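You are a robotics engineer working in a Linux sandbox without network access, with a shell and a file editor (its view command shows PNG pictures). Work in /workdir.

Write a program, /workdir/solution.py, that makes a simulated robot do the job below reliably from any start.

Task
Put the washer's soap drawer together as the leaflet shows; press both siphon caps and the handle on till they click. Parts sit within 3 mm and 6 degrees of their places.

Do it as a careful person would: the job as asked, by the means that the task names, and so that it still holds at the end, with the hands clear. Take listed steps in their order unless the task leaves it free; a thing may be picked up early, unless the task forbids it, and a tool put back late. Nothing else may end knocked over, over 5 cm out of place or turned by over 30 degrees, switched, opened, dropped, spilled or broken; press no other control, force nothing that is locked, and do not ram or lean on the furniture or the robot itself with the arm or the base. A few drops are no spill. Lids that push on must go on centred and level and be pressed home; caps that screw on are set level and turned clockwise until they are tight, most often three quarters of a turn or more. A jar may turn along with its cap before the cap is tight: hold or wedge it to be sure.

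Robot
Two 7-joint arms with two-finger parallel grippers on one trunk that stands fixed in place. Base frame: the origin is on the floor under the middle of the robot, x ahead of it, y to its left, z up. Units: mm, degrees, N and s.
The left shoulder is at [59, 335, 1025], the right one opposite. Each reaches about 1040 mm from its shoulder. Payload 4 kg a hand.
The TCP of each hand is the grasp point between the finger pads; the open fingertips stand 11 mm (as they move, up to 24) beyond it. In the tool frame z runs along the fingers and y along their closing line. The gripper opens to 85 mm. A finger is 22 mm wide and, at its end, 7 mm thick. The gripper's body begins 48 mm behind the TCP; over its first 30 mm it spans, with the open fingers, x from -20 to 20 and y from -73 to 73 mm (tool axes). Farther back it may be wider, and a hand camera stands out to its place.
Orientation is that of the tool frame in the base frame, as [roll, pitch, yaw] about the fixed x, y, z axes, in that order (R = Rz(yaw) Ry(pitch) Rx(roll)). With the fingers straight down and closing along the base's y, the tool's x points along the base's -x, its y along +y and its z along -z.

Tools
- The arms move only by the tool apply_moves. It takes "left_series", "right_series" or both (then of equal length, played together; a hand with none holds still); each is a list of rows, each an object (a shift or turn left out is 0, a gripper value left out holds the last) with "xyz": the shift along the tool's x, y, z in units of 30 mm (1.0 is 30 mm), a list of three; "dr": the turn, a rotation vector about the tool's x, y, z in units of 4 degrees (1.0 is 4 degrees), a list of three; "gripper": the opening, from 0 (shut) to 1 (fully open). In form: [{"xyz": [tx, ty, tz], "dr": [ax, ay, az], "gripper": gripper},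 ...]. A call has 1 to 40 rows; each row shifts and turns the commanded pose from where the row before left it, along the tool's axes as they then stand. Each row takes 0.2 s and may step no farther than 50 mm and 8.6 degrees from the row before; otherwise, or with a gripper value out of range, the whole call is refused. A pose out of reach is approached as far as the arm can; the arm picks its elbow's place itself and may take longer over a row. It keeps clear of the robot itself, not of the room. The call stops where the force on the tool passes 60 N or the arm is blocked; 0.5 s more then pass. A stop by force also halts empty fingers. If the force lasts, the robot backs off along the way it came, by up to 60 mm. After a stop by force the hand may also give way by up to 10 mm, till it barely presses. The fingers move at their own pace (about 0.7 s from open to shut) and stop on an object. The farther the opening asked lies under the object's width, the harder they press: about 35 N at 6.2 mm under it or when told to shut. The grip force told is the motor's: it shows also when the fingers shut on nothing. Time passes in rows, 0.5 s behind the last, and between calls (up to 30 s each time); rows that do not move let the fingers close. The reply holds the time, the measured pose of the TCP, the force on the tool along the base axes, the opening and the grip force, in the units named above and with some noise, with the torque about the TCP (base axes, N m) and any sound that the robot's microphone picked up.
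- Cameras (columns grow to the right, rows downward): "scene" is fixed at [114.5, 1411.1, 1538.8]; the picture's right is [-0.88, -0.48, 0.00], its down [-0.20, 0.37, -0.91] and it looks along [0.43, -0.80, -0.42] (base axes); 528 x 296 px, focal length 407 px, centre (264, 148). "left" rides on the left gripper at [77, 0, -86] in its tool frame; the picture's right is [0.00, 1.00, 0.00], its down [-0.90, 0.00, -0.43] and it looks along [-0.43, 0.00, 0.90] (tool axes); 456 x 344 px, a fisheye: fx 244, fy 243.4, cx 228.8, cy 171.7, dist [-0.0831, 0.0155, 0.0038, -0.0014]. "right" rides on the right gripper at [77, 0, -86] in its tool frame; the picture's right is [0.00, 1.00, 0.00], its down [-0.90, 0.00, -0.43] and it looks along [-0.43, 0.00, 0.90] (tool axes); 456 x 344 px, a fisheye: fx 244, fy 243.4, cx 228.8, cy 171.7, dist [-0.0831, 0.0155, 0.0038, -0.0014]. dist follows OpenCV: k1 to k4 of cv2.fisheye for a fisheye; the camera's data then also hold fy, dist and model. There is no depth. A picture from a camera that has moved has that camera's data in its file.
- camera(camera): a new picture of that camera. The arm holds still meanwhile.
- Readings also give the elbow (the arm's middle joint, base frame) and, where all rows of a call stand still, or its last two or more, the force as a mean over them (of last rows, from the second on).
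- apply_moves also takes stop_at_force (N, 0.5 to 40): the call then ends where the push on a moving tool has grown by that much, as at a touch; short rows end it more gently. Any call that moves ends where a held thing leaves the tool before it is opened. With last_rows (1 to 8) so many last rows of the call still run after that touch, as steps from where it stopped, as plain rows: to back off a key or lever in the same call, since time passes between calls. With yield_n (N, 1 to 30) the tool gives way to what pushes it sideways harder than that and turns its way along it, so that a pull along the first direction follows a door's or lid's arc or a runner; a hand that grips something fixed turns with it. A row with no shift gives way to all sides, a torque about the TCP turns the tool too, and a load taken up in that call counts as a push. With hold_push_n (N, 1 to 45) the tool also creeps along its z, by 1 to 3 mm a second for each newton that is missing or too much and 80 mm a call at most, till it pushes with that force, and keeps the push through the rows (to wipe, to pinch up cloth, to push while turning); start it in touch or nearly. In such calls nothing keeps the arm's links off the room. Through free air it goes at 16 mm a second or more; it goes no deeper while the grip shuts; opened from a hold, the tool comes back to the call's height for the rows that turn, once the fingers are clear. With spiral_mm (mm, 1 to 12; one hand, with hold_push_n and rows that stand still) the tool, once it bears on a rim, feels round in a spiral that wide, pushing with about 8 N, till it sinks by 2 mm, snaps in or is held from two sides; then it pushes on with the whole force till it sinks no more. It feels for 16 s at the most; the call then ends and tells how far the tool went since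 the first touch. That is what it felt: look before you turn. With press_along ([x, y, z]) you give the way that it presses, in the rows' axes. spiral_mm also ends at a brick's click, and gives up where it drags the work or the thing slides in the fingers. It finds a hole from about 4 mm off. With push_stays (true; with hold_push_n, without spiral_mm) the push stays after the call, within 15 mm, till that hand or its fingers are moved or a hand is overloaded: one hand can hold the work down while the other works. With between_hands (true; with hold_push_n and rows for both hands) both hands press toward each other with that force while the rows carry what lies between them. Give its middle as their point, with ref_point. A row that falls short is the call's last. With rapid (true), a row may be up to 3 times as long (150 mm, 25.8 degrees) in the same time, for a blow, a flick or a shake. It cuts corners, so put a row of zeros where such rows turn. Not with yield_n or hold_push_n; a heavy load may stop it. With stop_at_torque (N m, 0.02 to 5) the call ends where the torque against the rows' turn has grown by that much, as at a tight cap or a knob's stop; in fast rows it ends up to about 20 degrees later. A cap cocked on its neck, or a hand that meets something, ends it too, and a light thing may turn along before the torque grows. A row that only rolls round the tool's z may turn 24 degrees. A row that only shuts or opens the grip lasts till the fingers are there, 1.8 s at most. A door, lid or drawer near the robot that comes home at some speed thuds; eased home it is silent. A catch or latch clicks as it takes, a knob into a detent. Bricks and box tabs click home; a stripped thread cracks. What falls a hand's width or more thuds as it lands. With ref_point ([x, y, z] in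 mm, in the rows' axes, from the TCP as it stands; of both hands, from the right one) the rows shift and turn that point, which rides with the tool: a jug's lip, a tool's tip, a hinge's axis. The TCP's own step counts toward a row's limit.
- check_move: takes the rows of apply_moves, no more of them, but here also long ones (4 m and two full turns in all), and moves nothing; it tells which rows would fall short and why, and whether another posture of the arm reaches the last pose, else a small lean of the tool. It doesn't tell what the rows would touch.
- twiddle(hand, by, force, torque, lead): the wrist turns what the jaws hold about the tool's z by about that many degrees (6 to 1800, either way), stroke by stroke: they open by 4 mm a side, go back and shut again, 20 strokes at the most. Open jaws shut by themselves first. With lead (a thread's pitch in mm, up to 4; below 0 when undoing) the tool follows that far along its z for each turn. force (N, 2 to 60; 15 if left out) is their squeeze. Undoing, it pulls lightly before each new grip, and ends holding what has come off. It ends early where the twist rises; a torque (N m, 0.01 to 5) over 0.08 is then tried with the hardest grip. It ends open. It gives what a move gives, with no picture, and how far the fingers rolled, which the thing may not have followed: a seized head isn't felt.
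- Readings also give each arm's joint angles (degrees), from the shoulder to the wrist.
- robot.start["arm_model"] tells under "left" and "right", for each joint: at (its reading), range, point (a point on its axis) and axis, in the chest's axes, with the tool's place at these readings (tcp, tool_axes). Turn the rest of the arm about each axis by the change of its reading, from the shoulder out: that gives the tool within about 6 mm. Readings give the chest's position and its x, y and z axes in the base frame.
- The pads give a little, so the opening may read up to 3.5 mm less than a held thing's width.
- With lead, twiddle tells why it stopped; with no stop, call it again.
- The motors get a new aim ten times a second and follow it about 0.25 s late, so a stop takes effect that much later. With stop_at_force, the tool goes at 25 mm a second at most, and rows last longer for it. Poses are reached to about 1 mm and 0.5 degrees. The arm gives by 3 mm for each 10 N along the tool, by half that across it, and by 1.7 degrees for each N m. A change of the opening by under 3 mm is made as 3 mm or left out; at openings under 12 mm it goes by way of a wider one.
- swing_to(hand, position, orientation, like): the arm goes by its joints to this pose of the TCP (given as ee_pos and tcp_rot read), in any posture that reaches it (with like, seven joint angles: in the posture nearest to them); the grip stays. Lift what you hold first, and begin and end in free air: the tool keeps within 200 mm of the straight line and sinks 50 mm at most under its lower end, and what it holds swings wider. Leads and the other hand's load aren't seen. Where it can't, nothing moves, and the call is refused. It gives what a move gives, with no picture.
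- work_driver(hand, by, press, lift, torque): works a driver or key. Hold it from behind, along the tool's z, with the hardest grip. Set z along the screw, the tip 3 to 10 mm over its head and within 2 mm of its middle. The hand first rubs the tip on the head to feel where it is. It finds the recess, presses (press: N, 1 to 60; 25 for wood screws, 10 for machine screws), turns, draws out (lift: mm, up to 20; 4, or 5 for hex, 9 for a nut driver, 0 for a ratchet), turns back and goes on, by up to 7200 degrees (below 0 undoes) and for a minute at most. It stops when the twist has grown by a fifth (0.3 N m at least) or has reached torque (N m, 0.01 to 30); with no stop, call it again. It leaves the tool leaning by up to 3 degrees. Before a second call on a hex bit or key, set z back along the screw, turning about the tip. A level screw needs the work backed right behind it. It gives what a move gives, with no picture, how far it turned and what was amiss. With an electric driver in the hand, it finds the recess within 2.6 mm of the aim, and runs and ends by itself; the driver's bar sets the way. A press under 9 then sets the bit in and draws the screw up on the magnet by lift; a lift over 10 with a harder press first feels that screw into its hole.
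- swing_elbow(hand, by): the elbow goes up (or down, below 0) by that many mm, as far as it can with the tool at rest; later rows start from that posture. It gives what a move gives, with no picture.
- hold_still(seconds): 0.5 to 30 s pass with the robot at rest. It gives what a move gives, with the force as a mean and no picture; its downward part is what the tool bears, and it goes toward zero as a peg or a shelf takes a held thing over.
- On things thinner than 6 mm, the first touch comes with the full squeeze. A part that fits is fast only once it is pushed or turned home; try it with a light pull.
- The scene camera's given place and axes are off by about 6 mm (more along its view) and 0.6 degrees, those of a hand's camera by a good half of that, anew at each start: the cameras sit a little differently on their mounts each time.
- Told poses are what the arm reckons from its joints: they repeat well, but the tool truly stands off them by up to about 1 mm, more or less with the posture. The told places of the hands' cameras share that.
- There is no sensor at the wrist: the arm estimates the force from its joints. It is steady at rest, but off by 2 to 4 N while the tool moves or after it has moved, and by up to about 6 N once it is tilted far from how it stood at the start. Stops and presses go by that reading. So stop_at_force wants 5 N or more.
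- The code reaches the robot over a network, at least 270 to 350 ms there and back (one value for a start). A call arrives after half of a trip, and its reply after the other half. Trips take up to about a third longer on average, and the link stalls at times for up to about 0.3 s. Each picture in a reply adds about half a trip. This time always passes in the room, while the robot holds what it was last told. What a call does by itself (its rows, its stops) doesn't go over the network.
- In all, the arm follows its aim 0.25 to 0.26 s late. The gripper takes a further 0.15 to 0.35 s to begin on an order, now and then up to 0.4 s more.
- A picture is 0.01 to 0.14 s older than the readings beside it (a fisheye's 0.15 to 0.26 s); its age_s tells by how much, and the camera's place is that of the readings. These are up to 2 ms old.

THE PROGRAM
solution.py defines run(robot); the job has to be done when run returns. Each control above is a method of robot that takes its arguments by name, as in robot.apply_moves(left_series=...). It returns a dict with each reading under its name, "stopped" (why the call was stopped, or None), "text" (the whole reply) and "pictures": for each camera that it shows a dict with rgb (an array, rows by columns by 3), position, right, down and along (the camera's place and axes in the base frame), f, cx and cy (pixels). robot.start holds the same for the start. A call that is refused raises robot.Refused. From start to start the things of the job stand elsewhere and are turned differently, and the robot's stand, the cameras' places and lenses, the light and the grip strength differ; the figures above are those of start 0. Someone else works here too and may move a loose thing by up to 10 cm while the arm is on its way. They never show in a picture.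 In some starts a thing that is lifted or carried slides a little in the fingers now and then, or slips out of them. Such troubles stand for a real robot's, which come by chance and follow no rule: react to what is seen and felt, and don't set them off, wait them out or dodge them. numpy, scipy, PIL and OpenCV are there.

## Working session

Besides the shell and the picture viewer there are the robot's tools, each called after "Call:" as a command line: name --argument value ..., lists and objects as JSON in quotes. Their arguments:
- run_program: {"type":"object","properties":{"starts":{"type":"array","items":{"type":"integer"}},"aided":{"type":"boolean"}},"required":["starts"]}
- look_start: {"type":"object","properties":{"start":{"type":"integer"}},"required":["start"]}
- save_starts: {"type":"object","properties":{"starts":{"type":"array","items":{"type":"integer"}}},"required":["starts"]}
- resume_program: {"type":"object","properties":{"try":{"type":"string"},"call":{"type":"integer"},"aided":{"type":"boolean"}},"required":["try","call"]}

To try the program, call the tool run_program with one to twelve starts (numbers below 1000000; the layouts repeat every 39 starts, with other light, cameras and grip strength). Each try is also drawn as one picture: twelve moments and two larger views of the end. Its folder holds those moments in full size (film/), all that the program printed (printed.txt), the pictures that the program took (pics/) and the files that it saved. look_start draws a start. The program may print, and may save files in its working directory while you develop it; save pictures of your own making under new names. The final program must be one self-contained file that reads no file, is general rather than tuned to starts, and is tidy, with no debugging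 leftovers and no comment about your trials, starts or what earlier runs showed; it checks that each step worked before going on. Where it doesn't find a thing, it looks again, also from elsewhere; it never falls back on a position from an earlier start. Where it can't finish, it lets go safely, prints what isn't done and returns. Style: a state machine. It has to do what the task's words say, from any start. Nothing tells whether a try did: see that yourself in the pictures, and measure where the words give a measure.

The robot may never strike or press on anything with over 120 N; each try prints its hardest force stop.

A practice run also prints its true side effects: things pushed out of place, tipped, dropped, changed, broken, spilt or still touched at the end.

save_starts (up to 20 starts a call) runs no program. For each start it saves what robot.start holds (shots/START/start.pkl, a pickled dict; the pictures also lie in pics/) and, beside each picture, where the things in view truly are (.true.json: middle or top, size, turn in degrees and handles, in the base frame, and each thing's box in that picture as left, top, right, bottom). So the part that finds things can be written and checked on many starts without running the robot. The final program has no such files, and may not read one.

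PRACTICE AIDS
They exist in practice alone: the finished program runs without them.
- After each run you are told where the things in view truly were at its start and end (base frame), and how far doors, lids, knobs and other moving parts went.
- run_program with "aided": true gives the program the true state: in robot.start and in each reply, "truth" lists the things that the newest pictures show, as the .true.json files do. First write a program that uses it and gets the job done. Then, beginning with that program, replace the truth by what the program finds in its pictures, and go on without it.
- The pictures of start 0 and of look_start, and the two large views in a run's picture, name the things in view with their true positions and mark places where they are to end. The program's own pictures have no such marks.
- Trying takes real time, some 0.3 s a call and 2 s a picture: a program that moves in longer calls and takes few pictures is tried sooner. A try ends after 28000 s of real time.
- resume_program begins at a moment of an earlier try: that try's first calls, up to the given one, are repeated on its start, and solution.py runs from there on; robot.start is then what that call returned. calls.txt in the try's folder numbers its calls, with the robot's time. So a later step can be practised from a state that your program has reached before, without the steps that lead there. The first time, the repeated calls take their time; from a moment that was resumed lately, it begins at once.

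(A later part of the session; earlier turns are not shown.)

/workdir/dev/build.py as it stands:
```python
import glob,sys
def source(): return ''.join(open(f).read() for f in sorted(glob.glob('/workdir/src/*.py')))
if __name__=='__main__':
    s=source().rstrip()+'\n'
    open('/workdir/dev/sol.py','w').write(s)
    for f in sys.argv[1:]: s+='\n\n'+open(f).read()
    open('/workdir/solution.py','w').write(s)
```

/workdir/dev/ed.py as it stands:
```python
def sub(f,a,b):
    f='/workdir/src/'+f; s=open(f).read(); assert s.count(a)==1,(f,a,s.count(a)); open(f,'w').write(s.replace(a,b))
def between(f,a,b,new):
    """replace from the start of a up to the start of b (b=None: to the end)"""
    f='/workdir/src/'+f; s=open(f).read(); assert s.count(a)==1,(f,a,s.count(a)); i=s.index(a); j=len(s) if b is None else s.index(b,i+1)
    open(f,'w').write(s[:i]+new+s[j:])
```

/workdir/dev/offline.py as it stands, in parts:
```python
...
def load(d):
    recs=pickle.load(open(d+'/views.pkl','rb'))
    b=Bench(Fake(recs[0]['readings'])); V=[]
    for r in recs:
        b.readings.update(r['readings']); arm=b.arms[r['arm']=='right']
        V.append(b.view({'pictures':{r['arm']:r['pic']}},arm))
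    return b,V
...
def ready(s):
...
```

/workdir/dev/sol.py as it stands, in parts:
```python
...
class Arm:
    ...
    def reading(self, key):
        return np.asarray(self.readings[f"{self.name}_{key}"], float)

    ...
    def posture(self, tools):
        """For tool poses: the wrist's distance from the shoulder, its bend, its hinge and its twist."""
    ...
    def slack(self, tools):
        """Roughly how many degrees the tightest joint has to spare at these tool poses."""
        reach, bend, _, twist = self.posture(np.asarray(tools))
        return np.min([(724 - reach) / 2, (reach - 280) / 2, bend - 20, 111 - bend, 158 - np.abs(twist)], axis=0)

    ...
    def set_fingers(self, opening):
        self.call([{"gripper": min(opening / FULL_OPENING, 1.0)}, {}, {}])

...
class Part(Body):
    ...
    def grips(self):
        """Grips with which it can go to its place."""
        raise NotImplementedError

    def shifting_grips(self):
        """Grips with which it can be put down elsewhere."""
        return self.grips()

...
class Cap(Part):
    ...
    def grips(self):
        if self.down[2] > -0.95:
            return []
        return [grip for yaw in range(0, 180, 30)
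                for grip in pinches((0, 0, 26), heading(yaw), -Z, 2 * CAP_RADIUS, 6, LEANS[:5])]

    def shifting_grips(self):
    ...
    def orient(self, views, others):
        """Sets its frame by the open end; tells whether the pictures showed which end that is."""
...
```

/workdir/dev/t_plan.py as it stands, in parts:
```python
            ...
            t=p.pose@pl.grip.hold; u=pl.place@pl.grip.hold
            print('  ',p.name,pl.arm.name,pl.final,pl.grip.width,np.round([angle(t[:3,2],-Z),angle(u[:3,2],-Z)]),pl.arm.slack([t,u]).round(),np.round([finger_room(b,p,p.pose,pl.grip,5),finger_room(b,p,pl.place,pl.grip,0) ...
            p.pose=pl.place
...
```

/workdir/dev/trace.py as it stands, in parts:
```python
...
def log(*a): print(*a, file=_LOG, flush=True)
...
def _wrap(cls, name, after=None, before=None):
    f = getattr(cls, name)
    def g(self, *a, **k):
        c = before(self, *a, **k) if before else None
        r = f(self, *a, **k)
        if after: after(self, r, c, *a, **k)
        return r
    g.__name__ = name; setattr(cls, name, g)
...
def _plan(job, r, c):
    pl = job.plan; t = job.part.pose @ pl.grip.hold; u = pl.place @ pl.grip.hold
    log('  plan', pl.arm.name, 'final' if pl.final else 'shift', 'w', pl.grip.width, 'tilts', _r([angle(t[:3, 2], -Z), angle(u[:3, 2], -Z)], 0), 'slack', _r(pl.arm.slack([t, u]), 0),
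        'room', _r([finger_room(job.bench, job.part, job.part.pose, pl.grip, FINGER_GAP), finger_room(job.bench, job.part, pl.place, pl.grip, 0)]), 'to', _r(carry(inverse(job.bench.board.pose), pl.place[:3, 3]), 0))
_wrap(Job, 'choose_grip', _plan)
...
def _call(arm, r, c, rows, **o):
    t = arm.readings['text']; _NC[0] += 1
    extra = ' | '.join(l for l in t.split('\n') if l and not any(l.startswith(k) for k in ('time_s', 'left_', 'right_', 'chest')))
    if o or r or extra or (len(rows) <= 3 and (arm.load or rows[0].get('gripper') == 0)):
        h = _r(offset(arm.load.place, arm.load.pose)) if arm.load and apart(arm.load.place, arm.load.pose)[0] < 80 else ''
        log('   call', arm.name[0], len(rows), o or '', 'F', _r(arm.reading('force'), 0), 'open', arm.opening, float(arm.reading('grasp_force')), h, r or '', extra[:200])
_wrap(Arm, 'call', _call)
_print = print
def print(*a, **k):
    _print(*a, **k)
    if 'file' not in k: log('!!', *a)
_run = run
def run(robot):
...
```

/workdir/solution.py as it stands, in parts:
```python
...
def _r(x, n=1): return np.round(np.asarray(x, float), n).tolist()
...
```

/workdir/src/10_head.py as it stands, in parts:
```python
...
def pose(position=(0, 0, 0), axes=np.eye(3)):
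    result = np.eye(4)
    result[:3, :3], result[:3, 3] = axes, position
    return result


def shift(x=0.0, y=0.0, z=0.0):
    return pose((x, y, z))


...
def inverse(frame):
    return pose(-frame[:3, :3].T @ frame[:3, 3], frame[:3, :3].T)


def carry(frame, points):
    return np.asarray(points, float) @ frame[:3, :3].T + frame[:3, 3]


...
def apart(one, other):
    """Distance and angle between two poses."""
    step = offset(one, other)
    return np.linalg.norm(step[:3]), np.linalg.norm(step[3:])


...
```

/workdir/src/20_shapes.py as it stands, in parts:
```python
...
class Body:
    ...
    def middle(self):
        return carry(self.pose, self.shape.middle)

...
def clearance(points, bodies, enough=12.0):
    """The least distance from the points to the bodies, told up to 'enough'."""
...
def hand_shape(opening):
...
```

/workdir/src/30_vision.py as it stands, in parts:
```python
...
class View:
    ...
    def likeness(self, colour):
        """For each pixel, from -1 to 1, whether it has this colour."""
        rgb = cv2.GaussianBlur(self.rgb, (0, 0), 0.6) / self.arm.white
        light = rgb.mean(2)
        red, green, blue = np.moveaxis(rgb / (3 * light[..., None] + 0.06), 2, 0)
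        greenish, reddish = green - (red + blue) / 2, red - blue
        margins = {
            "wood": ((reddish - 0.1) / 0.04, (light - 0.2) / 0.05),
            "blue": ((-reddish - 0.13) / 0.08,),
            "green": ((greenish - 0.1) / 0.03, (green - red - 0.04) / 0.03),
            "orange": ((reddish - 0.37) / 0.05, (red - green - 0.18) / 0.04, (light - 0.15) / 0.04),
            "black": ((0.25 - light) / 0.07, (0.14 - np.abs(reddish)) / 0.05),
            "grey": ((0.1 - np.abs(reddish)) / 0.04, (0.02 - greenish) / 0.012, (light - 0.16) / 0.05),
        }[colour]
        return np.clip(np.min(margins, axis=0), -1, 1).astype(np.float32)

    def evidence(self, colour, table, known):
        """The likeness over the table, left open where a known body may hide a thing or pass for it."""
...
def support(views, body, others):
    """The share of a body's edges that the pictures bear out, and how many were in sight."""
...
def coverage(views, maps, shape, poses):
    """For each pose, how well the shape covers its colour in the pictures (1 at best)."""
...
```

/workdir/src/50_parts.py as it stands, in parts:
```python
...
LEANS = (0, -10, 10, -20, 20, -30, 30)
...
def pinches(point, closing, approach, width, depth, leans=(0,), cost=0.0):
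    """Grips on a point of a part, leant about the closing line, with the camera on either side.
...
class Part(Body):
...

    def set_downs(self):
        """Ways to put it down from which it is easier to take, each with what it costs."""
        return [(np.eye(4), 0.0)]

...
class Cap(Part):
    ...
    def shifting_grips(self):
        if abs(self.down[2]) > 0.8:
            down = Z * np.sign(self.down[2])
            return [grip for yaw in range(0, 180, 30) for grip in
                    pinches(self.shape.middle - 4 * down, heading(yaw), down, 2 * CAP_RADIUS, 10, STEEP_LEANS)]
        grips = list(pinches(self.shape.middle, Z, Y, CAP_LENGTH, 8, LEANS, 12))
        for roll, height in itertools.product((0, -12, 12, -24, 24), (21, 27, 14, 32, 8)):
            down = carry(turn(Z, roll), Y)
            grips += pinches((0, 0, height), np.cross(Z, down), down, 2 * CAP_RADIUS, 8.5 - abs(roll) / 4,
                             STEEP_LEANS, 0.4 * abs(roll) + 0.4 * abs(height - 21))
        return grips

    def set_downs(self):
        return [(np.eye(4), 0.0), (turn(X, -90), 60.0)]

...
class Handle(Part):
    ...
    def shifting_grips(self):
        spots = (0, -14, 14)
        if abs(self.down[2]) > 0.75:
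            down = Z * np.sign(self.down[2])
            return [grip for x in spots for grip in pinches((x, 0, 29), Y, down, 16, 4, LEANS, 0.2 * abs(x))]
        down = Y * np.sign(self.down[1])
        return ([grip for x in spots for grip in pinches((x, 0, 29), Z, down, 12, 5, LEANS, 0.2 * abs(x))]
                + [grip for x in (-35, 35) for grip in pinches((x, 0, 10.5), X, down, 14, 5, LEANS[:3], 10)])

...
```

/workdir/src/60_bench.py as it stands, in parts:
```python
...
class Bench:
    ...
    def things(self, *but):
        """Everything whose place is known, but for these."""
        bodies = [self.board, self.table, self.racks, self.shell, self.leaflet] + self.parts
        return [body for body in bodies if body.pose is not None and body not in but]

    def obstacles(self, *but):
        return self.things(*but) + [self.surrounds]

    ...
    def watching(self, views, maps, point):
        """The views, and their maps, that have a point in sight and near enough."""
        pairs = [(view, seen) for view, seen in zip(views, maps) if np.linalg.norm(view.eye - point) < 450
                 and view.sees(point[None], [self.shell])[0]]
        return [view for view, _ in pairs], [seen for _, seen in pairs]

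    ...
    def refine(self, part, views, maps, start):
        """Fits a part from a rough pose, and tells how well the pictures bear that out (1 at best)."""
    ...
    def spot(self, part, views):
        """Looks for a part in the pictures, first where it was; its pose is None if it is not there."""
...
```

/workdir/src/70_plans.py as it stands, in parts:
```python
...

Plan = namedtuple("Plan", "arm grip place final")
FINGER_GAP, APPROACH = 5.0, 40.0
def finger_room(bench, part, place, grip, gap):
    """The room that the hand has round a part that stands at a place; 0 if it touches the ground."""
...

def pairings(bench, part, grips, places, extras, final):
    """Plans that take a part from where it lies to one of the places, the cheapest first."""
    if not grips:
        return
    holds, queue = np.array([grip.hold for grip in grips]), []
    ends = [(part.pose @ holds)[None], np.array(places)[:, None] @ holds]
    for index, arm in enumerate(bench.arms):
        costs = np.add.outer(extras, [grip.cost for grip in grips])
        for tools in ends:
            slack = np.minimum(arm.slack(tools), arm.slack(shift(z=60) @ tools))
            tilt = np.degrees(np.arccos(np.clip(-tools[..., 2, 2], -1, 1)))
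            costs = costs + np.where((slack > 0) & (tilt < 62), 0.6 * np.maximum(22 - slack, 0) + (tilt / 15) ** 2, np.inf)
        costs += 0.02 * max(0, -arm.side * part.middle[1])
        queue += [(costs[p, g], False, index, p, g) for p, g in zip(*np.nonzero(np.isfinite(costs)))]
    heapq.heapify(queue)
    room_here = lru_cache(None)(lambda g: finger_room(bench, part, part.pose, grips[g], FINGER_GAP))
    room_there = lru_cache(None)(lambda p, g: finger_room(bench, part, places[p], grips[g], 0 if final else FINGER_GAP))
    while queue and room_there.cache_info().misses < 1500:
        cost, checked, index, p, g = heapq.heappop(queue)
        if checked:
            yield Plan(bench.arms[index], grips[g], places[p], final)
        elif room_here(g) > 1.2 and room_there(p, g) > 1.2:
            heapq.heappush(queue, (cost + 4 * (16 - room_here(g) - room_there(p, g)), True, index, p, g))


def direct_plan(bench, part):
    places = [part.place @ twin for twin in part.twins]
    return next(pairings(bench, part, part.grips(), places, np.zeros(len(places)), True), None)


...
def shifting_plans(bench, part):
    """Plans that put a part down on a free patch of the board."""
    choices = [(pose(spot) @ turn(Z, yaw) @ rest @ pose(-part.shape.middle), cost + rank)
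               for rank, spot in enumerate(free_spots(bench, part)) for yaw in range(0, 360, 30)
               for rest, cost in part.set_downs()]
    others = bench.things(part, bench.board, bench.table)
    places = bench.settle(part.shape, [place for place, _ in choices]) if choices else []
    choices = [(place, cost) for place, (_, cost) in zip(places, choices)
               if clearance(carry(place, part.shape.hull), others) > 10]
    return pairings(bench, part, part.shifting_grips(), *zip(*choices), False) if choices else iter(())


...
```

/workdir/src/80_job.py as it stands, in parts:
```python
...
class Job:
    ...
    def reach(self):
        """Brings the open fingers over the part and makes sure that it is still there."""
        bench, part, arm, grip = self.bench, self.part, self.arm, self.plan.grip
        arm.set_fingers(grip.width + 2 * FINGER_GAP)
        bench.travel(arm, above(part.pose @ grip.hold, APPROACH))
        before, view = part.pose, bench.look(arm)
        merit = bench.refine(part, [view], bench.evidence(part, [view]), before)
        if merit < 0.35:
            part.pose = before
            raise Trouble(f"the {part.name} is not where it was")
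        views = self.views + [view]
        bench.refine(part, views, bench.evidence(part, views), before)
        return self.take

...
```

```bash
cd /workdir/dev; export OMP_NUM_THREADS=1 OPENBLAS_NUM_THREADS=1; cat > t_s.py <<'E'
from offline import *
def why(b,p,grips):
    import collections
    c=collections.Counter()
    names={id(v):k for k,v in vars(b).items()}; names.update({id(q):q.name for q in b.parts})
    for g in grips:
        t=p.pose@g.hold; pts=carry(t,hand_shape(round(g.width+10)).hull)
        r=min((clearance(pts,[o],8),names[id(o)]) for o in b.obstacles(p))
        sl=max(a.slack(t) for a in b.arms)
        c[(r[1] if r[0]<1.2 else 'free', sl>0)]+=1
        if len(grips)<60: print('    ',g.width,np.round(r[0],1),r[1],sl.round())
    print(c)
for s,k in ((1,9),(13,1)):
    b,V=ready(s)
    for p in sorted(b.parts,key=lambda p:(p.rack is None or p.name=='handle',-len(p.shape.hull))): b.spot(p,V)
    p=b.parts[5]; p.pose=b.board.pose@p.rack; maps=b.evidence(p,V); m=b.refine(p,V,maps,p.pose); vs,ms=b.watching(V,maps,p.middle)
    print(s,m,support(vs,p,b.things(p)),[round(float(coverage([v],[e],p.shape,p.pose[None])[0]),2) for v,e in zip(vs,ms)])
    for q in b.parts[:k]: q.pose=q.place
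    p=b.parts[k]
    if k<2: p.orient(V,b.things(p))
    print(carry(inverse(b.board.pose),p.middle),p.pose[:3,:3].round(2))
    why(b,p,p.grips()); why(b,p,p.shifting_grips())
E
python3 t_s.py
```

```text
1 0.0 (np.float64(0.8976377952755905), 1143) [-0.27, -0.61, -0.57, -0.23, -0.25, -0.29]
[107.98473373 210.06748946   7.72360816] [[-0.05 -0.18  0.98]
 [ 1.   -0.01  0.04]
 [ 0.01  0.98  0.18]]
     12 -4.4 racks 33.0
     12 -4.4 racks 33.0
Counter({('racks', np.True_): 2})
     12 -4.8 racks 33.0
     12 -4.8 racks 33.0
     12 -4.3 racks 29.0
     12 -4.3 racks 29.0
     12 -4.4 racks 23.0
     12 -4.4 racks 23.0
     12 -4.6 racks 26.0
     12 -4.6 racks 26.0
     12 -4.6 racks 10.0
     12 -4.6 racks 10.0
     12 -5.0 racks 27.0
     12 -5.0 racks 27.0
     12 -4.9 racks 1.0
     12 -4.9 racks 1.0
     12 -4.8 racks 31.0
     12 -4.8 racks 31.0
     12 -4.8 racks 29.0
     12 -4.8 racks 29.0
     12 -4.9 racks 20.0
     12 -4.9 racks 20.0
     12 -4.5 racks 26.0
     12 -4.5 racks 26.0
     12 -2.3 racks 7.0
     12 -2.3 racks 7.0
     12 -4.3 racks 27.0
     12 -4.3 racks 27.0
     12 -3.2 front panel 4.0
     12 -0.8 racks 4.0
     12 -4.8 racks 34.0
     12 -4.8 racks 34.0
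     12 -4.9 racks 28.0
     12 -4.9 racks 28.0
     12 -4.7 racks 26.0
     12 -4.7 racks 26.0
     12 -2.8 racks 26.0
     12 -2.8 racks 26.0
     12 -4.4 racks 14.0
     12 -4.4 racks 14.0
     12 -0.7 racks 28.0
     12 -0.7 racks 28.0
     12 -4.2 racks -0.0
     12 -4.2 racks -0.0
     14 -2.9 front panel 8.0
     14 -2.9 front panel 34.0
     14 -3.5 front panel 17.0
     14 -3.5 front panel 17.0
     14 -1.5 racks 1.0
     14 -1.5 racks 9.0
     14 -3.5 racks 3.0
     14 -3.5 racks 30.0
     14 -3.6 racks 12.0
     14 -3.6 racks 12.0
     14 -1.4 racks -3.0
     14 -1.4 racks 20.0
Counter({('racks', np.True_): 46, ('front panel', np.True_): 5, ('racks', np.False_): 3})
13 0.0 (np.float64(0.8283093053735255), 1526) [-0.1, -0.51, -0.38, -0.14, -0.2, -0.52, -0.27, -0.13]
[-42.90090186 -84.79293218  11.46028765] [[ 0.83 -0.    0.55]
 [-0.55 -0.    0.83]
 [ 0.   -1.   -0.01]]
Counter()
Counter({('racks', np.True_): 194, ('long divider', np.True_): 119, ('shell', np.True_): 101, ('siphon cap', np.True_): 76, ('long divider', np.False_): 24, ('shell', np.False_): 19, ('board', np.True_): 15, ('sieve', np.True_): 11, ('siphon cap', np.False_): 4, ('racks', np.False_): 1})
```

```bash
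cd /workdir/dev; cat > t_s.py <<'E'
from offline import *
ims=[]
for n in ('g_front22','g_front45','g_side'):
    d=pickle.load(open(f'../runs/005_start4/{n}.pkl','rb')); r=pickle.load(open(f'../runs/005_start4/{n}_r.pkl','rb'))
    print(type(d),d.keys() if isinstance(d,dict) else '',type(r), list(r.keys())[:8] if isinstance(r,dict) else r)
E
python3 t_s.py; sed -n 1,200p ../runs/005_start4/solution.py | tail -40
```

```text
<class 'dict'> dict_keys(['position', 'right', 'down', 'along', 'f', 'cx', 'cy', 'fy', 'dist', 'model', 'age_s', 'rgb', 'truth', 'tcp']) <class 'tuple'> (array([480.1, -60. , 999.4]), array([[-0.76492024,  0.64412032, -0.00245924],
       [ 0.64412265,  0.7649222 , -0.00021083],
       [ 0.00174533, -0.00174533, -0.99999695]]))
<class 'dict'> dict_keys(['position', 'right', 'down', 'along', 'f', 'cx', 'cy', 'fy', 'dist', 'model', 'age_s', 'rgb', 'truth', 'tcp']) <class 'tuple'> (array([480.1, -60. , 999.4]), array([[-0.76492024,  0.64412032, -0.00245924],
       [ 0.64412265,  0.7649222 , -0.00021083],
       [ 0.00174533, -0.00174533, -0.99999695]]))
<class 'dict'> dict_keys(['position', 'right', 'down', 'along', 'f', 'cx', 'cy', 'fy', 'dist', 'model', 'age_s', 'rgb', 'truth', 'tcp']) <class 'tuple'> (array([480. , -60.2, 999.4]), array([[ 0.64144865,  0.76716203,  0.00245849],
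       [ 0.76716398, -0.64145099,  0.00021941],
       [ 0.00174533,  0.00174533, -0.99999695]]))
        return rep
    def pic(s,c,name):
        rep=s.take(s.r.camera(camera=c)); p=rep['pictures'][c]
        p=dict(p); p['truth']=rep.get('truth')
        if c!='scene': p['tcp']=s.pose(c)
        pickle.dump(p,open(f'{name}.pkl','wb')); cv2.imwrite(f'{name}.png',p['rgb'][:,:,::-1]); return p
CAM=np.array([77.,0,-86])
def cam_pose(target,R,dist):
    along=R@np.array([-0.433,0,0.901]); return np.array(target,float)-along*dist-R@CAM, R
def run(robot):
    b=Bot(robot)
    P=np.array([520,130,950.])
    b.go('right',([450,-350,1050],DOWN))
    b.go('left',(P,DOWN))
    for i in range(2):
        r=b.take(robot.hold_still(seconds=1)); print('   hold',r['left_ee_pos'],r['left_tcp_rot'])
    for d in([0,0,-30],[0,0,0],[30,0,0],[0,0,0],[0,-30,0],[0,0,0],[0,0,30],[0,0,0],[.5,0,0],[1,0,0],[1.5,0,0],[1.5,.5,0],[1.5,1,0],[1.5,1,-.5],[1.5,1,-1],[1,1,-1],[.5,1,-1]):
        b.go('left',(P+d,DOWN))
    r=b.take(robot.hold_still(seconds=1)); print('   hold',r['left_ee_pos'],r['left_tcp_rot'])
    b.go('left',(P+[0,0,-60],DOWN),step=5)
    r=b.take(robot.hold_still(seconds=1)); print('   hold',r['left_ee_pos'],r['left_tcp_rot'])
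    print(robot.check_move(left_series=[{'xyz':[0,0,-1]},{'dr':[0,0,22]},{'xyz':[-10,0,0]}]))
    print(robot.check_move(left_series=[{'xyz':[0,0,-1]},{'dr':[0,0,-22]},{'dr':[0,0,-22]},{'dr':[0,0,-22]},{'dr':[0,0,-22]}])['text'])
    print(robot.check_move(left_series=[{'xyz':[0,0,-1]},{'xyz':[0,-15,0]}])['text'])
    print(robot.check_move(left_series=[{'xyz':[0,0,-1]}])['text'])
    # the right hand seen by the left camera
    G=np.array([480,-60,1000.])
    Rl=rot(Z,-90)@rot(Y,-64.4)@DOWN
    b.go('left',(P+[0,50,80],DOWN))
    Rl=np.column_stack([[0,-np.sin(np.radians(-25.6)),0],[0,0,0],[0,0,0]])
    Rl=rot(Z,-40)@rot(Y,-64.4)@DOWN
    p,Rl=cam_pose(G+[0,0,50],Rl,260)
    b.go('left',(p,Rl))
    b.go('right',(G,rot(Z,-40)@DOWN))
    for g in(85,45,22,4):
        b.go('right',(G,rot(Z,-40)@DOWN),(G,rot(Z,-40)@DOWN),grip=g/85); b.take(robot.hold_still(seconds=1)); print(b.pose('right')); c=b.pic('left',f'g_front{g}'); b.pic('right',f'own{g}')
        pickle.dump(b.pose('right'),open(f'g_front{g}_r.pkl','wb'))
    b.go('right',(G,rot(Z,-130)@DOWN)); b.take(robot.hold_still(seconds=1)); b.pic('left','g_side'); pickle.dump(b.pose('right'),open(f'g_side_r.pkl','wb'))
    b.go('right',(G+[0,0,-80],rot(Z,-130)@DOWN)); b.take(robot.hold_still(seconds=1)); b.pic('left','g_side2'); pickle.dump(b.pose('right'),open(f'g_side2_r.pkl','wb'))
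    b.go('right',(G+[0,0,-80],rot(Z,-220)@DOWN)); b.take(robot.hold_still(seconds=1)); b.pic('left','g_back'); pickle.dump(b.pose('right'),open(f'g_back_r.pkl','wb'))
```

```bash
cd /workdir/dev; export OMP_NUM_THREADS=1 OPENBLAS_NUM_THREADS=1; python3 - <<'E'
from ed import *
sub('30_vision.py','"black": ((0.25 - light) / 0.07, (0.14 - np.abs(reddish)) / 0.05),','"black": ((0.25 - light) / 0.07,),')
sub('50_parts.py','''        for roll, height in itertools.product((0, -12, 12, -24, 24), (21, 27, 14, 32, 8)):''','''        for roll, height in itertools.product((0, -12, 12, -24, 24), (21, 27, 14, 32, 8, 37, 1)):''')
between('50_parts.py','''        spots = (0, -14, 14)''','''    def set_downs(self):
        """Flat on''','''        grips, standing = [], abs(self.down[2]) > 0.75
        down = Z * np.sign(self.down[2]) if standing else Y * np.sign(self.down[1])
        for depth in (5, 1, -2.5):
            for x in (0, -14, 14, -54.5, 54.5):
                grips += pinches((x, 0, 29), Y if standing else Z, down, 16 if standing else 12, depth, LEANS[:5],
                                 0.3 * abs(x) + 2 * (5 - depth))
            for x in (-35, 35) if depth > 0 and not standing else ():
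                grips += pinches((x, 0, 10.5), X, down, 14, depth + 1, LEANS[:3], 20 - 2 * depth)
        return grips

''')
sub('70_plans.py','"arm grip place final"','"arm grip gap place final"')
between('70_plans.py','def pairings(','def direct_plan','''def ease(arm, tools):
    """What it costs to work at these tool poses; it is infinite where the arm cannot."""
    slack = np.minimum(arm.slack(tools), arm.slack(shift(z=60) @ tools))
    tilt = np.degrees(np.arccos(np.clip(-tools[..., 2, 2], -1, 1)))
    return np.where((slack > 0) & (tilt < 62), 0.6 * np.maximum(22 - slack, 0) + (tilt / 15) ** 2, np.inf)


def pairings(bench, part, grips, places, extras, final):
    """Plans that take a part from where it lies to one of the places, the cheapest first."""
    @lru_cache(None)
    def room_here(g):
        room = finger_room(bench, part, part.pose, grips[g], FINGER_GAP)
        if room > FINGER_GAP / 2:
            return room, FINGER_GAP
        return min(finger_room(bench, part, part.pose, grips[g], FINGER_GAP / 2), FINGER_GAP / 2), FINGER_GAP / 2

    @lru_cache(None)
    def room_there(p, g):
        return finger_room(bench, part, places[p], grips[g], 0 if final else FINGER_GAP)

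    holds, queue = np.array([grip.hold for grip in grips]).reshape(-1, 4, 4), []
    for index, arm in enumerate(bench.arms):
        costs = ease(arm, part.pose @ holds) + [grip.cost for grip in grips] + 0.02 * max(0, -arm.side * part.middle[1])
        for g in np.flatnonzero(np.isfinite(costs)):
            totals = costs[g] + extras + ease(arm, places @ holds[g])
            queue += [(totals[p], False, index, p, g) for p in np.flatnonzero(np.isfinite(totals))]
    heapq.heapify(queue)
    while queue and room_there.cache_info().misses < 1500:
        cost, checked, index, p, g = heapq.heappop(queue)
        room, gap = room_here(g)
        if checked:
            yield Plan(bench.arms[index], grips[g], gap, places[p], final)
        elif room > 1.2 and room_there(p, g) > 1.2:
            heapq.heappush(queue, (cost + 4 * (16 - room - room_there(p, g)), True, index, p, g))


''')
sub('70_plans.py','places = [part.place @ twin for twin in part.twins]','places = part.place @ np.array(part.twins)')
sub('70_plans.py','*zip(*choices), False)','*map(np.array, zip(*choices)), False)')
sub('80_job.py','arm.set_fingers(grip.width + 2 * FINGER_GAP)','arm.set_fingers(max(grip.width + 2 * self.plan.gap, 13))')
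E
sed -i 's/pl.grip, FINGER_GAP)/pl.grip, pl.gap)/' trace.py; sed -i 's/pl.grip,5)/pl.grip,pl.gap)/' t_plan.py
python3 t_plan.py 1 6 10 > ../tmp/o1 2>&1 & python3 t_plan.py 13 17 28 > ../tmp/o2; wait; cat ../tmp/o1 ../tmp/o2 | grep -v "bore\|divider\|flap\|panel"
```

```text
start 1
   siphon cap left False 22.0 [38. 60.] [24. 27.] [2.4 8. ] [-100. -250.    0.] 4.9
   siphon cap right True 22.0 [0. 0.] [20. 25.] [8.  6.8] [21. 30.  4.] 1.3
   siphon cap right False 22.0 [52. 38.] [22. 24.] [8. 8.] [-100. -200.    0.] 1.6
   siphon cap right True 22.0 [0. 0.] [21. 37.] [8.  6.8] [ 21. -35.   4.] 1.3
   sieve right True 4 [10. 10.] [19. 36.] [8. 8.] [  89. -105.    4.] 0.0
   softener cover left True 10 [ 9. 10.] [33. 35.] [8. 8.] [20. 53. 50.] 0.1
   handle left False 12 [10.  0.] [32. 22.] [8. 8.] [-83. 225.   8.] 1.2
   handle left True 12 [0. 0.] [20. 23.] [8. 2.] [ 55. 110.  46.] 0.0
start 6
   siphon cap right False 22.0 [39. 45.] [25. 19.] [8. 8.] [-100.  300.    0.] 1.2
   siphon cap left True 22.0 [10. 10.] [24. 45.] [8.  6.8] [21. 30.  4.] 0.6
   siphon cap right False 22.0 [ 1. 38.] [21. 22.] [8. 8.] [-100.  300.    0.] 0.9
   siphon cap left True 22.0 [10. 10.] [25. 41.] [8.  6.8] [ 21. -35.   4.] 0.6
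   sieve right True 4 [1. 0.] [30. 33.] [8. 8.] [  89. -105.    4.] 0.0
   softener cover left True 10 [19. 20.] [23. 43.] [8. 8.] [20. 53. 50.] 0.0
   handle left True 12 [5. 0.] [29. 31.] [6.6 2. ] [ 55. 110.  46.] 0.0
start 10
   siphon cap left False 22.0 [25. 60.] [17. 34.] [8. 8.] [-100. -250.    0.] 1.7
   siphon cap right True 22.0 [10. 10.] [19. 37.] [8.  6.8] [21. 30.  4.] 1.0
   siphon cap left False 22.0 [48. 45.] [ 8. 42.] [8. 8.] [-100. -250.    0.] 1.4
   siphon cap right True 22.0 [10. 10.] [19. 33.] [8.  6.8] [ 21. -35.   4.] 1.0
   sieve right True 4 [0. 0.] [18. 33.] [8. 8.] [  89. -105.    4.] 0.0
   softener cover right True 10 [2. 0.] [32. 37.] [8. 8.] [20. 53. 50.] 0.0
   handle right True 12 [2. 0.] [36. 25.] [8. 2.] [ 55. 110.  46.] 0.0
start 13
   siphon cap right False 22.0 [37. 52.] [ 9. 26.] [8. 8.] [-100. -250.    0.] 1.4
   siphon cap right True 22.0 [10. 10.] [23. 42.] [8.  6.8] [21. 30.  4.] 0.8
   siphon cap NO PLAN 8.1
   sieve right True 4 [0. 0.] [25. 42.] [8. 8.] [  89. -105.    4.] 0.0
   softener cover left True 10 [10. 10.] [28. 28.] [8. 8.] [20. 53. 50.] 0.1
   handle left False 16 [ 1. 35.] [29. 31.] [8. 8.] [-110.  225.    2.] 0.5
start 17
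   siphon cap right False 22.0 [19. 19.] [24. 36.] [7.4 8. ] [-100. -269.   11.] 13.9
   siphon cap right False 22.0 [30. 60.] [ 7. 33.] [5.1 8. ] [-100. -300.    0.] 5.5
   siphon cap right True 22.0 [10. 10.] [22. 33.] [8.  6.8] [21. 30.  4.] 1.6
   siphon cap right False 22.0 [ 1. 15.] [24. 35.] [8. 8.] [ -81. -250.   11.] 3.6
   siphon cap left False 22.0 [38. 52.] [27. 34.] [8. 8.] [-100. -250.    0.] 2.4
   siphon cap right True 22.0 [10. 10.] [30. 44.] [8.  6.8] [ 21. -35.   4.] 2.1
   sieve right True 4 [0. 0.] [29. 41.] [8. 8.] [  89. -105.    4.] 0.0
   softener cover left True 10 [11. 10.] [22. 26.] [8. 8.] [20. 53. 50.] 0.0
   handle left False 16 [ 4. 35.] [40. 38.] [8. 8.] [-100.  235.    2.] 0.5
start 28
   siphon cap left False 22.0 [33. 60.] [16. 34.] [8. 8.] [-100. -250.    0.] 2.0
   siphon cap right True 22.0 [10. 10.] [25. 42.] [8.  6.8] [21. 30.  4.] 0.9
   siphon cap right False 22.0 [40. 52.] [23. 44.] [8. 8.] [-100. -250.    0.] 1.4
   siphon cap right True 22.0 [10. 10.] [23. 42.] [8.  6.8] [ 21. -35.   4.] 0.9
   sieve right True 4 [0. 0.] [25. 42.] [8. 8.] [  89. -105.    4.] 0.0
   softener cover left True 10 [10. 10.] [16. 24.] [8. 8.] [20. 53. 50.] 0.0
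   handle left True 12 [2. 0.] [22. 34.] [2. 2.] [ 55. 109.  46.] 0.2
```

```bash
cd /workdir/dev; python3 build.py trace.py
```

```text
(no output)
```

Call:
run_program --starts '[12]' --aided true

```text
start 12: the program ran to its end; ended at 235 s after 73 calls; force stops 0; side effects: soapdrawer siphon1 is still touched; picture: runs/008_start12/film.png
truly, at the start (base frame, mm): long divider middle [378.0, 30.0, 785.0], turned -90.0 degrees; short divider middle [563.0, -160.0, 784.0], turned -90.0 degrees; gel flap middle [563.0, -240.0, 784.0], turned -90.0 degrees; sieve middle [463.0, -160.0, 784.0], turned -90.0 degrees; short divider middle [463.0, -240.0, 784.0], turned -90.0 degrees; softener cover middle [371.0, 378.0, 761.0], turned -178.0 degrees; front panel middle [528.0, 350.0, 790.0], turned 180.0 degrees; siphon cap middle [430.0, 165.0, 761.0], turned -85.0 degrees; siphon cap middle [427.0, -200.0, 761.0], turned -119.0 degrees; drawer handle middle [492.0, 271.0, 758.0], turned -139.0 degrees; soap drawer shell middle [533.0, 34.0, 778.0], turned -90.0 degrees; soap drawer job board middle [478.0, 50.0, 752.0], turned -90.0 degrees; soap drawer leaflet middle [735.0, 50.0, 873.0], turned -90.0 degrees
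truly, at the end (base frame, mm): long divider middle [378.0, 30.0, 785.0], turned -90.0 degrees; short divider middle [563.0, -160.0, 784.0], turned -90.0 degrees; gel flap middle [563.0, -240.0, 784.0], turned -90.0 degrees; sieve middle [463.0, -160.0, 784.0], turned -90.0 degrees; short divider middle [463.0, -240.0, 784.0], turned -90.0 degrees; softener cover middle [371.0, 378.0, 761.0], turned -178.0 degrees; front panel middle [528.0, 350.0, 790.0], turned 180.0 degrees; siphon cap middle [430.0, 165.0, 761.0], turned -85.0 degrees; siphon cap middle [376.0, 560.0, 1015.0], turned -165.0 degrees; drawer handle middle [492.0, 271.0, 758.0], turned -139.0 degrees
set_down: the left hand did not get to its place (out of reach)
set_down: the left hand did not get to its place (out of reach)
set_down: the left hand did not get to its place (out of reach)
set_down: the left hand did not get to its place (out of reach)
set_down: the left hand did not get to its place (out of reach)
set_down: the left hand did not get to its place (out of reach)
set_down: the left hand did not get to its place (out of reach)
set_down: the left hand did not get to its place (out of reach)
set_down: the left hand did not get to its place (out of reach)
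set_down: the left hand did not get to its place (out of reach)
set_down: the left hand did not get to its place (out of reach)
set_down: the left hand did not get to its place (out of reach)
set_down: the left hand did not get to its place (out of reach)
set_down: the left hand did not get to its place (out of reach)
Not done: siphon cap, siphon cap, long divider, short divider, short divider, sieve, gel flap, softener cover, front panel, handle
```

```bash
cd /workdir/runs/008_start12; head -60 log.txt; tail -32 calls.txt | cut -c1-220 | head -14
```

```text
== survey [] t=0 cpu=0 views=0
   call r 22  F [1.0, 2.0, 2.0] open 85.0 0.1   right joints allow a turn about the tool's z of: [320.0, -160.0]
   call r 24  F [2.0, 1.0, 0.0] open 85.0 0.1   right joints allow a turn about the tool's z of: [170.0, -310.0]
   call l 30  F [-1.0, -1.0, 1.0] open 85.0 0.0   left joints allow a turn about the tool's z of: [120.0, -250.0]
   call r 14  F [1.0, 1.0, -0.0] open 85.0 0.1   right joints allow a turn about the tool's z of: [160.0, -280.0]
   call r 20  F [2.0, 1.0, 2.0] open 85.0 0.1   right joints allow a turn about the tool's z of: [50.0, -350.0]
   call r 40  F [1.0, -1.0, 2.0] open 85.0 0.1   right joints allow a turn about the tool's z of: [350.0, -80.0]
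   call l 14  F [-1.0, 2.0, 1.0] open 85.0 0.0   left joints allow a turn about the tool's z of: [140.0, -330.0]
   call l 24  F [-1.0, 2.0, -0.0] open 85.0 0.2   left joints allow a turn about the tool's z of: [290.0, -180.0]
   call r 29  F [1.0, -0.0, 1.0] open 85.0 0.0   right joints allow a turn about the tool's z of: [250.0, -170.0]
   call l 19  F [-1.0, 1.0, 2.0] open 85.0 0.0   left joints allow a turn about the tool's z of: [250.0, -210.0]
   call l 29  F [-1.0, 3.0, 0.0] open 85.0 0.1   left joints allow a turn about the tool's z of: [350.0, -60.0]
   call l 40  F [-2.0, 1.0, 1.0] open 85.0 0.0   left joints allow a turn about the tool's z of: [80.0, -360.0]
== take_stock [] t=78 cpu=9 views=12
  spot front panel True [49.9, 300.8, 40.2] [0.0, 0.0, -1.0] [0.89] [-0.1, 1.6, 0.1] [2, 3, 4, 5]
  spot long divider True [-100.2, -20.1, 35.8] [-0.0, -0.01, -1.0] [0.87] [0.1, 0.5, 0.8] [2, 3, 4, 5]
  spot short divider True [85.0, -210.0, 30.6] [-0.0, 0.0, -1.0] [0.96] [0.4, 0.8, -3.4] [2, 3, 4, 5]
  spot short divider True [-15.1, -289.7, 32.6] [-0.0, -0.0, -1.0] [0.98] [0.3, 1.0, -1.4] [2, 3, 4, 5]
  spot gel flap True [85.2, -290.0, 32.2] [-0.0, -0.0, -1.0] [0.95] [0.7, 0.8, -1.8] [2, 3, 4, 5]
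  spot sieve True [-14.9, -210.4, 34.6] [-0.0, 0.0, -1.0] [0.92] [0.5, 0.3, 0.6] [2, 3, 4, 5]
  spot softener cover True [-108.6, 327.7, 8.9] [0.08, -0.15, -0.99] [0.86, 0.67, 0.27, 0.27] [-1.6, 0.4, -2.1] [2, 3, 4, 5]
  spot handle True [14.8, 221.2, 6.7] [-0.02, -1.0, -0.09] [0.0, 0.75, 0.75, 0.39, 0.32, 0.53] [0.9, 1.0, -1.3] [2, 3, 4, 5]
  spot siphon cap True [-50.8, -250.4, 11.1] [0.16, 0.99, 0.01] [0.84, 0.84, 0.83, 0.84, 0.88] [0.6, 0.3, 0.1] [2, 3, 4, 5]
  spot siphon cap True [-47.6, 115.9, 10.9] [0.24, 0.97, -0.01] [0.83, 0.83, 0.84, 0.83, 0.84] [0.6, 1.6, -0.2] [2, 3, 4, 5]
== choose_part [] t=78 cpu=39 views=12
== find [siphon cap] t=78 cpu=39 views=12
   call l 11  F [-2.0, 2.0, -1.0] open 85.0 0.0   left joints allow a turn about the tool's z of: [120.0, -290.0]
   call l 16  F [-2.0, 2.0, 1.0] open 85.0 0.1   left joints allow a turn about the tool's z of: [90.0, -300.0]
  spot siphon cap True [-49.6, -249.9, 10.6] [0.22, 0.98, 0.02] [0.83] [1.8, 0.8, -0.4] [12, 13]
  bore 12 0.0
  bore 13 1.0
== choose_grip [siphon cap] t=116 cpu=41 views=14
  plan right shift w 38.0 tilts [10.0, 10.0] slack [11.0, 37.0] room [8.0, 8.0] to [-90.0, 191.0, 11.0]
== reach [siphon cap] t=116 cpu=49 views=14
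   call r 3  F [1.0, -1.0, 1.0] open 48.3 0.1   right joints allow a turn about the tool's z of: [250.0, -170.0]
   call l 32  F [-1.0, 0.0, 1.0] open 85.0 0.0   left joints allow a turn about the tool's z of: [110.0, -300.0]
   call r 27  F [2.0, -1.0, 3.0] open 48.3 0.1   right joints allow a turn about the tool's z of: [340.0, -140.0]
  reach [0.9, 0.84] [0.0, -0.3, -1.0, 0.1, -0.1, -6.5] [1.0, 0.5, -0.0]
== take [siphon cap] t=141 cpu=50 views=15
   call r 3  F [1.0, -1.0, 2.0] open 48.3 0.0   right joints allow a turn about the tool's z of: [330.0, -140.0]
   call r 3  F [0.0, -0.0, 2.0] open 48.3 0.1   right joints allow a turn about the tool's z of: [330.0, -140.0]
   call r 3  F [0.0, -1.0, 1.0] open 48.0 0.1   right joints allow a turn about the tool's z of: [330.0, -140.0]
   call r 7 {'stop_at_force': 10} F [2.0, -1.0, 1.0] open 48.3 0.1   right joints allow a turn about the tool's z of: [330.0, -140.0]
   call r 3  F [2.0, -1.0, 1.0] open 38.1 37.3   right joints allow a turn about the tool's z of: [330.0, -140.0]
   call r 7 {'stop_at_force': 20} F [-0.0, -2.0, 0.0] open 38.1 37.6   right joints allow a turn about the tool's z of: [330.0, -140.0]
== set_down [siphon cap] t=153 cpu=50 views=15
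   call r 36  F [2.0, 0.0, 1.0] open 38.1 37.3   right joints allow a turn about the tool's z of: [100.0, -300.0]
   call r 3  F [2.0, 1.0, 1.0] open 38.1 37.2   right joints allow a turn about the tool's z of: [100.0, -300.0]
   call r 3  F [2.0, 1.0, 1.0] open 38.1 37.7   right joints allow a turn about the tool's z of: [100.0, -300.0]
   call r 9 {'stop_at_force': 7} F [1.0, 0.0, 2.0] open 38.1 37.1   right joints allow a turn about the tool's z of: [100.0, -300.0]
== let_go [siphon cap] t=167 cpu=50 views=15
   call r 3  F [1.0, 0.0, 2.0] open 48.3 0.1   right joints allow a turn about the tool's z of: [100.0, -300.0]
   call r 6  F [1.0, 1.0, 0.0] open 48.3 0.0   right joints allow a turn about the tool's z of: [100.0, -300.0]
   call r 3  F [2.0, 1.0, 0.0] open 48.3 0.0   right joints allow a turn about the tool's z of: [100.0, -290.0]
   call r 3  F [2.0, 1.0, 0.0] open 85.0 0.0   right joints allow a turn about the tool's z of: [100.0, -290.0]
== find [siphon cap] t=174 cpu=50 views=15
   call r 4  F [3.0, 2.0, 2.0] open 85.0 0.0   right joints allow a turn about the tool's z of: [90.0, -290.0]
   call r 25  F [2.0, 1.0, -0.0] open 85.0 0.1   right joints allow a turn about the tool's z of: [300.0, -110.0]
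   call l 19  F [0.0, 0.0, 2.0] open 85.0 0.1   left joints allow a turn about the tool's z of: [160.0, -280.0]
  spot siphon cap True [-101.3, 176.2, 11.2] [0.16, 0.99, -0.05] [0.83] [-0.2, 0.9, 0.2] [15, 16]
42 170.8 s apply_moves
43 172.2 s apply_moves
44 174.2 s apply_moves
45 176.7 s apply_moves
46 177.0 s camera
47 183.6 s apply_moves
48 188.3 s apply_moves
49 188.6 s camera
50 193.7 s apply_moves
51 195.6 s apply_moves
52 195.9 s camera
53 198.5 s apply_moves
54 200.0 s apply_moves
55 201.4 s apply_moves
```

View /workdir/runs/008_start12/film.png

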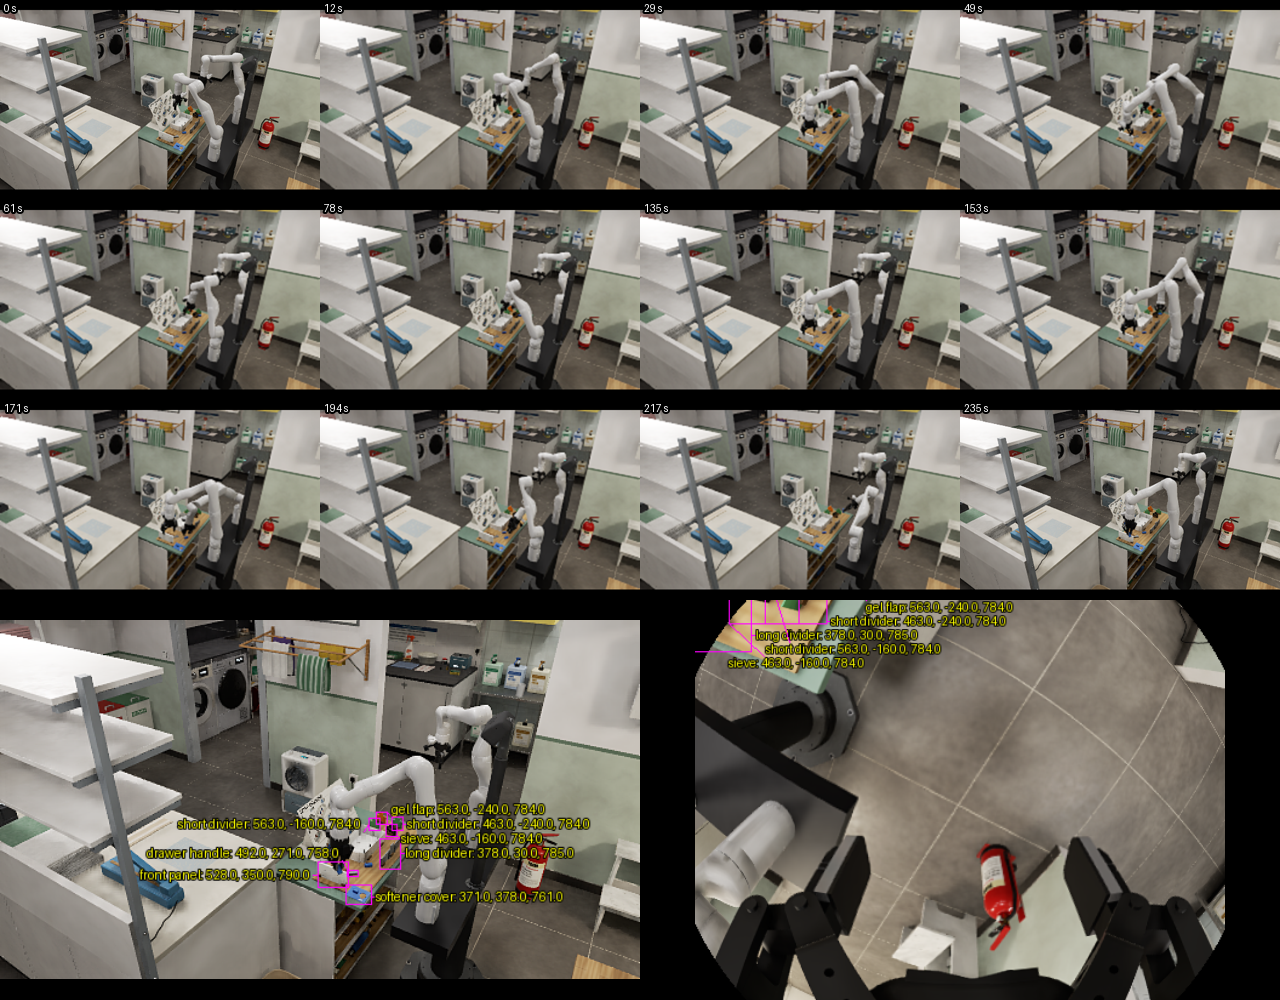

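```bash
cd /workdir/dev; python3 - <<'E'
s=open('trace.py').read()
s=s.replace("('time_s', 'left_', 'right_', 'chest')","('time_s', 'left_', 'right_', 'chest', 'left joints', 'right joints')")
s=s.replace("_wrap(Arm, 'call', _call)","""_wrap(Arm, 'call', _call)
def _follow(arm, r, c, poses, *a, **k):
    d = apart(arm.tool, poses[-1])
    if d[0] > 4 or d[1] > 2:
        log('   short', arm.name, _r(d), 'goal', _r(poses[-1][:3, 3], 0), _r(poses[-1][:3, 2], 2), 'model', _r([x for i, x in enumerate(arm.posture(poses[-1])) if i != 2], 0), 'q', _r(arm.reading('joint angles'), 0), 'elbow', _r(arm.reading('elbow'), 0))
_wrap(Arm, 'follow', _follow)""")
open('trace.py','w').write(s)
E
cd ../runs/008_start12; sed 's/[a-z]* joints allow.*//' log.txt | sed -n 60,95p;  python3 - <<'E'
import pickle
R=pickle.load(open('views.pkl','rb')); print(R[-1]['readings']['text'])
E
```

```text
  spot siphon cap True [-101.3, 176.2, 11.2] [0.16, 0.99, -0.05] [0.83] [-0.2, 0.9, 0.2] [15, 16]
  bore 15 0.0
  bore 16 1.0
== choose_grip [siphon cap] t=188 cpu=52 views=17
  plan left shift w 22.0 tilts [35.0, 52.0] slack [29.0, 22.0] room [8.0, 8.0] to [-100.0, -250.0, 0.0]
== reach [siphon cap] t=188 cpu=54 views=17
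   call l 3  F [0.0, 0.0, 2.0] open 32.0 0.0   
   call l 5  F [-1.0, 1.0, 2.0] open 32.0 0.1   
  reach [0.95, 0.8] [-0.2, -0.3, -0.1, 0.3, 0.0, -11.4] [0.0, 0.9, 0.6]
== take [siphon cap] t=196 cpu=55 views=18
   call l 4  F [-1.0, 1.0, 4.0] open 32.0 0.1   
   call l 3  F [-2.0, 1.0, 2.0] open 32.0 0.1   
   call l 3  F [-2.0, 3.0, 2.0] open 32.0 0.0   
   call l 7 {'stop_at_force': 10} F [-2.0, 0.0, 3.0] open 32.0 0.0   
   call l 3  F [-2.0, 0.0, 3.0] open 21.6 37.6   
   call l 7 {'stop_at_force': 20} F [-1.0, 1.0, 0.0] open 21.6 37.9   
== set_down [siphon cap] t=208 cpu=55 views=18
   call l 34  F [-3.0, 2.0, 0.0] open 21.6 38.2   left hand out of reach, approached as far as the arm can: row 27 (row 27: the arm would meet the other arm; short by 15.0 mm and 7.0 degrees) | 
!! set_down: the left hand did not get to its place (out of reach)
== recover [siphon cap] t=214 cpu=55 views=18
== set_down [siphon cap] t=214 cpu=55 views=18
   call l 5  F [-3.0, 2.0, 0.0] open 21.6 38.2   left hand out of reach, approached as far as the arm can: row 1 (row 1: the arm would meet the other arm; short by 25.0 mm and 5.0 degrees) | 
!! set_down: the left hand did not get to its place (out of reach)
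== recover [siphon cap] t=216 cpu=55 views=18
== set_down [siphon cap] t=216 cpu=55 views=18
   call l 5  F [-2.0, 2.0, 0.0] open 21.6 37.8   left hand out of reach, approached as far as the arm can: row 1 (row 1: the arm would meet the other arm; short by 25.0 mm and 5.0 degrees) | 
!! set_down: the left hand did not get to its place (out of reach)
== recover [siphon cap] t=217 cpu=55 views=18
== set_down [siphon cap] t=217 cpu=55 views=18
   call l 5  F [-2.0, 2.0, 0.0] open 21.6 37.5   left hand out of reach, approached as far as the arm can: row 1 (row 1: the arm would meet the other arm; short by 25.0 mm and 5.0 degrees) | 
!! set_down: the left hand did not get to its place (out of reach)
== recover [siphon cap] t=218 cpu=55 views=18
== set_down [siphon cap] t=218 cpu=55 views=18
   call l 5  F [-3.0, 2.0, 0.0] open 21.6 38.3   left hand out of reach, approached as far as the arm can: row 1 (row 1: the arm would meet the other arm; short by 25.0 mm and 5.0 degrees) | 
!! set_down: the left hand did not get to its place (out of reach)
== recover [siphon cap] t=219 cpu=55 views=18
taken
```

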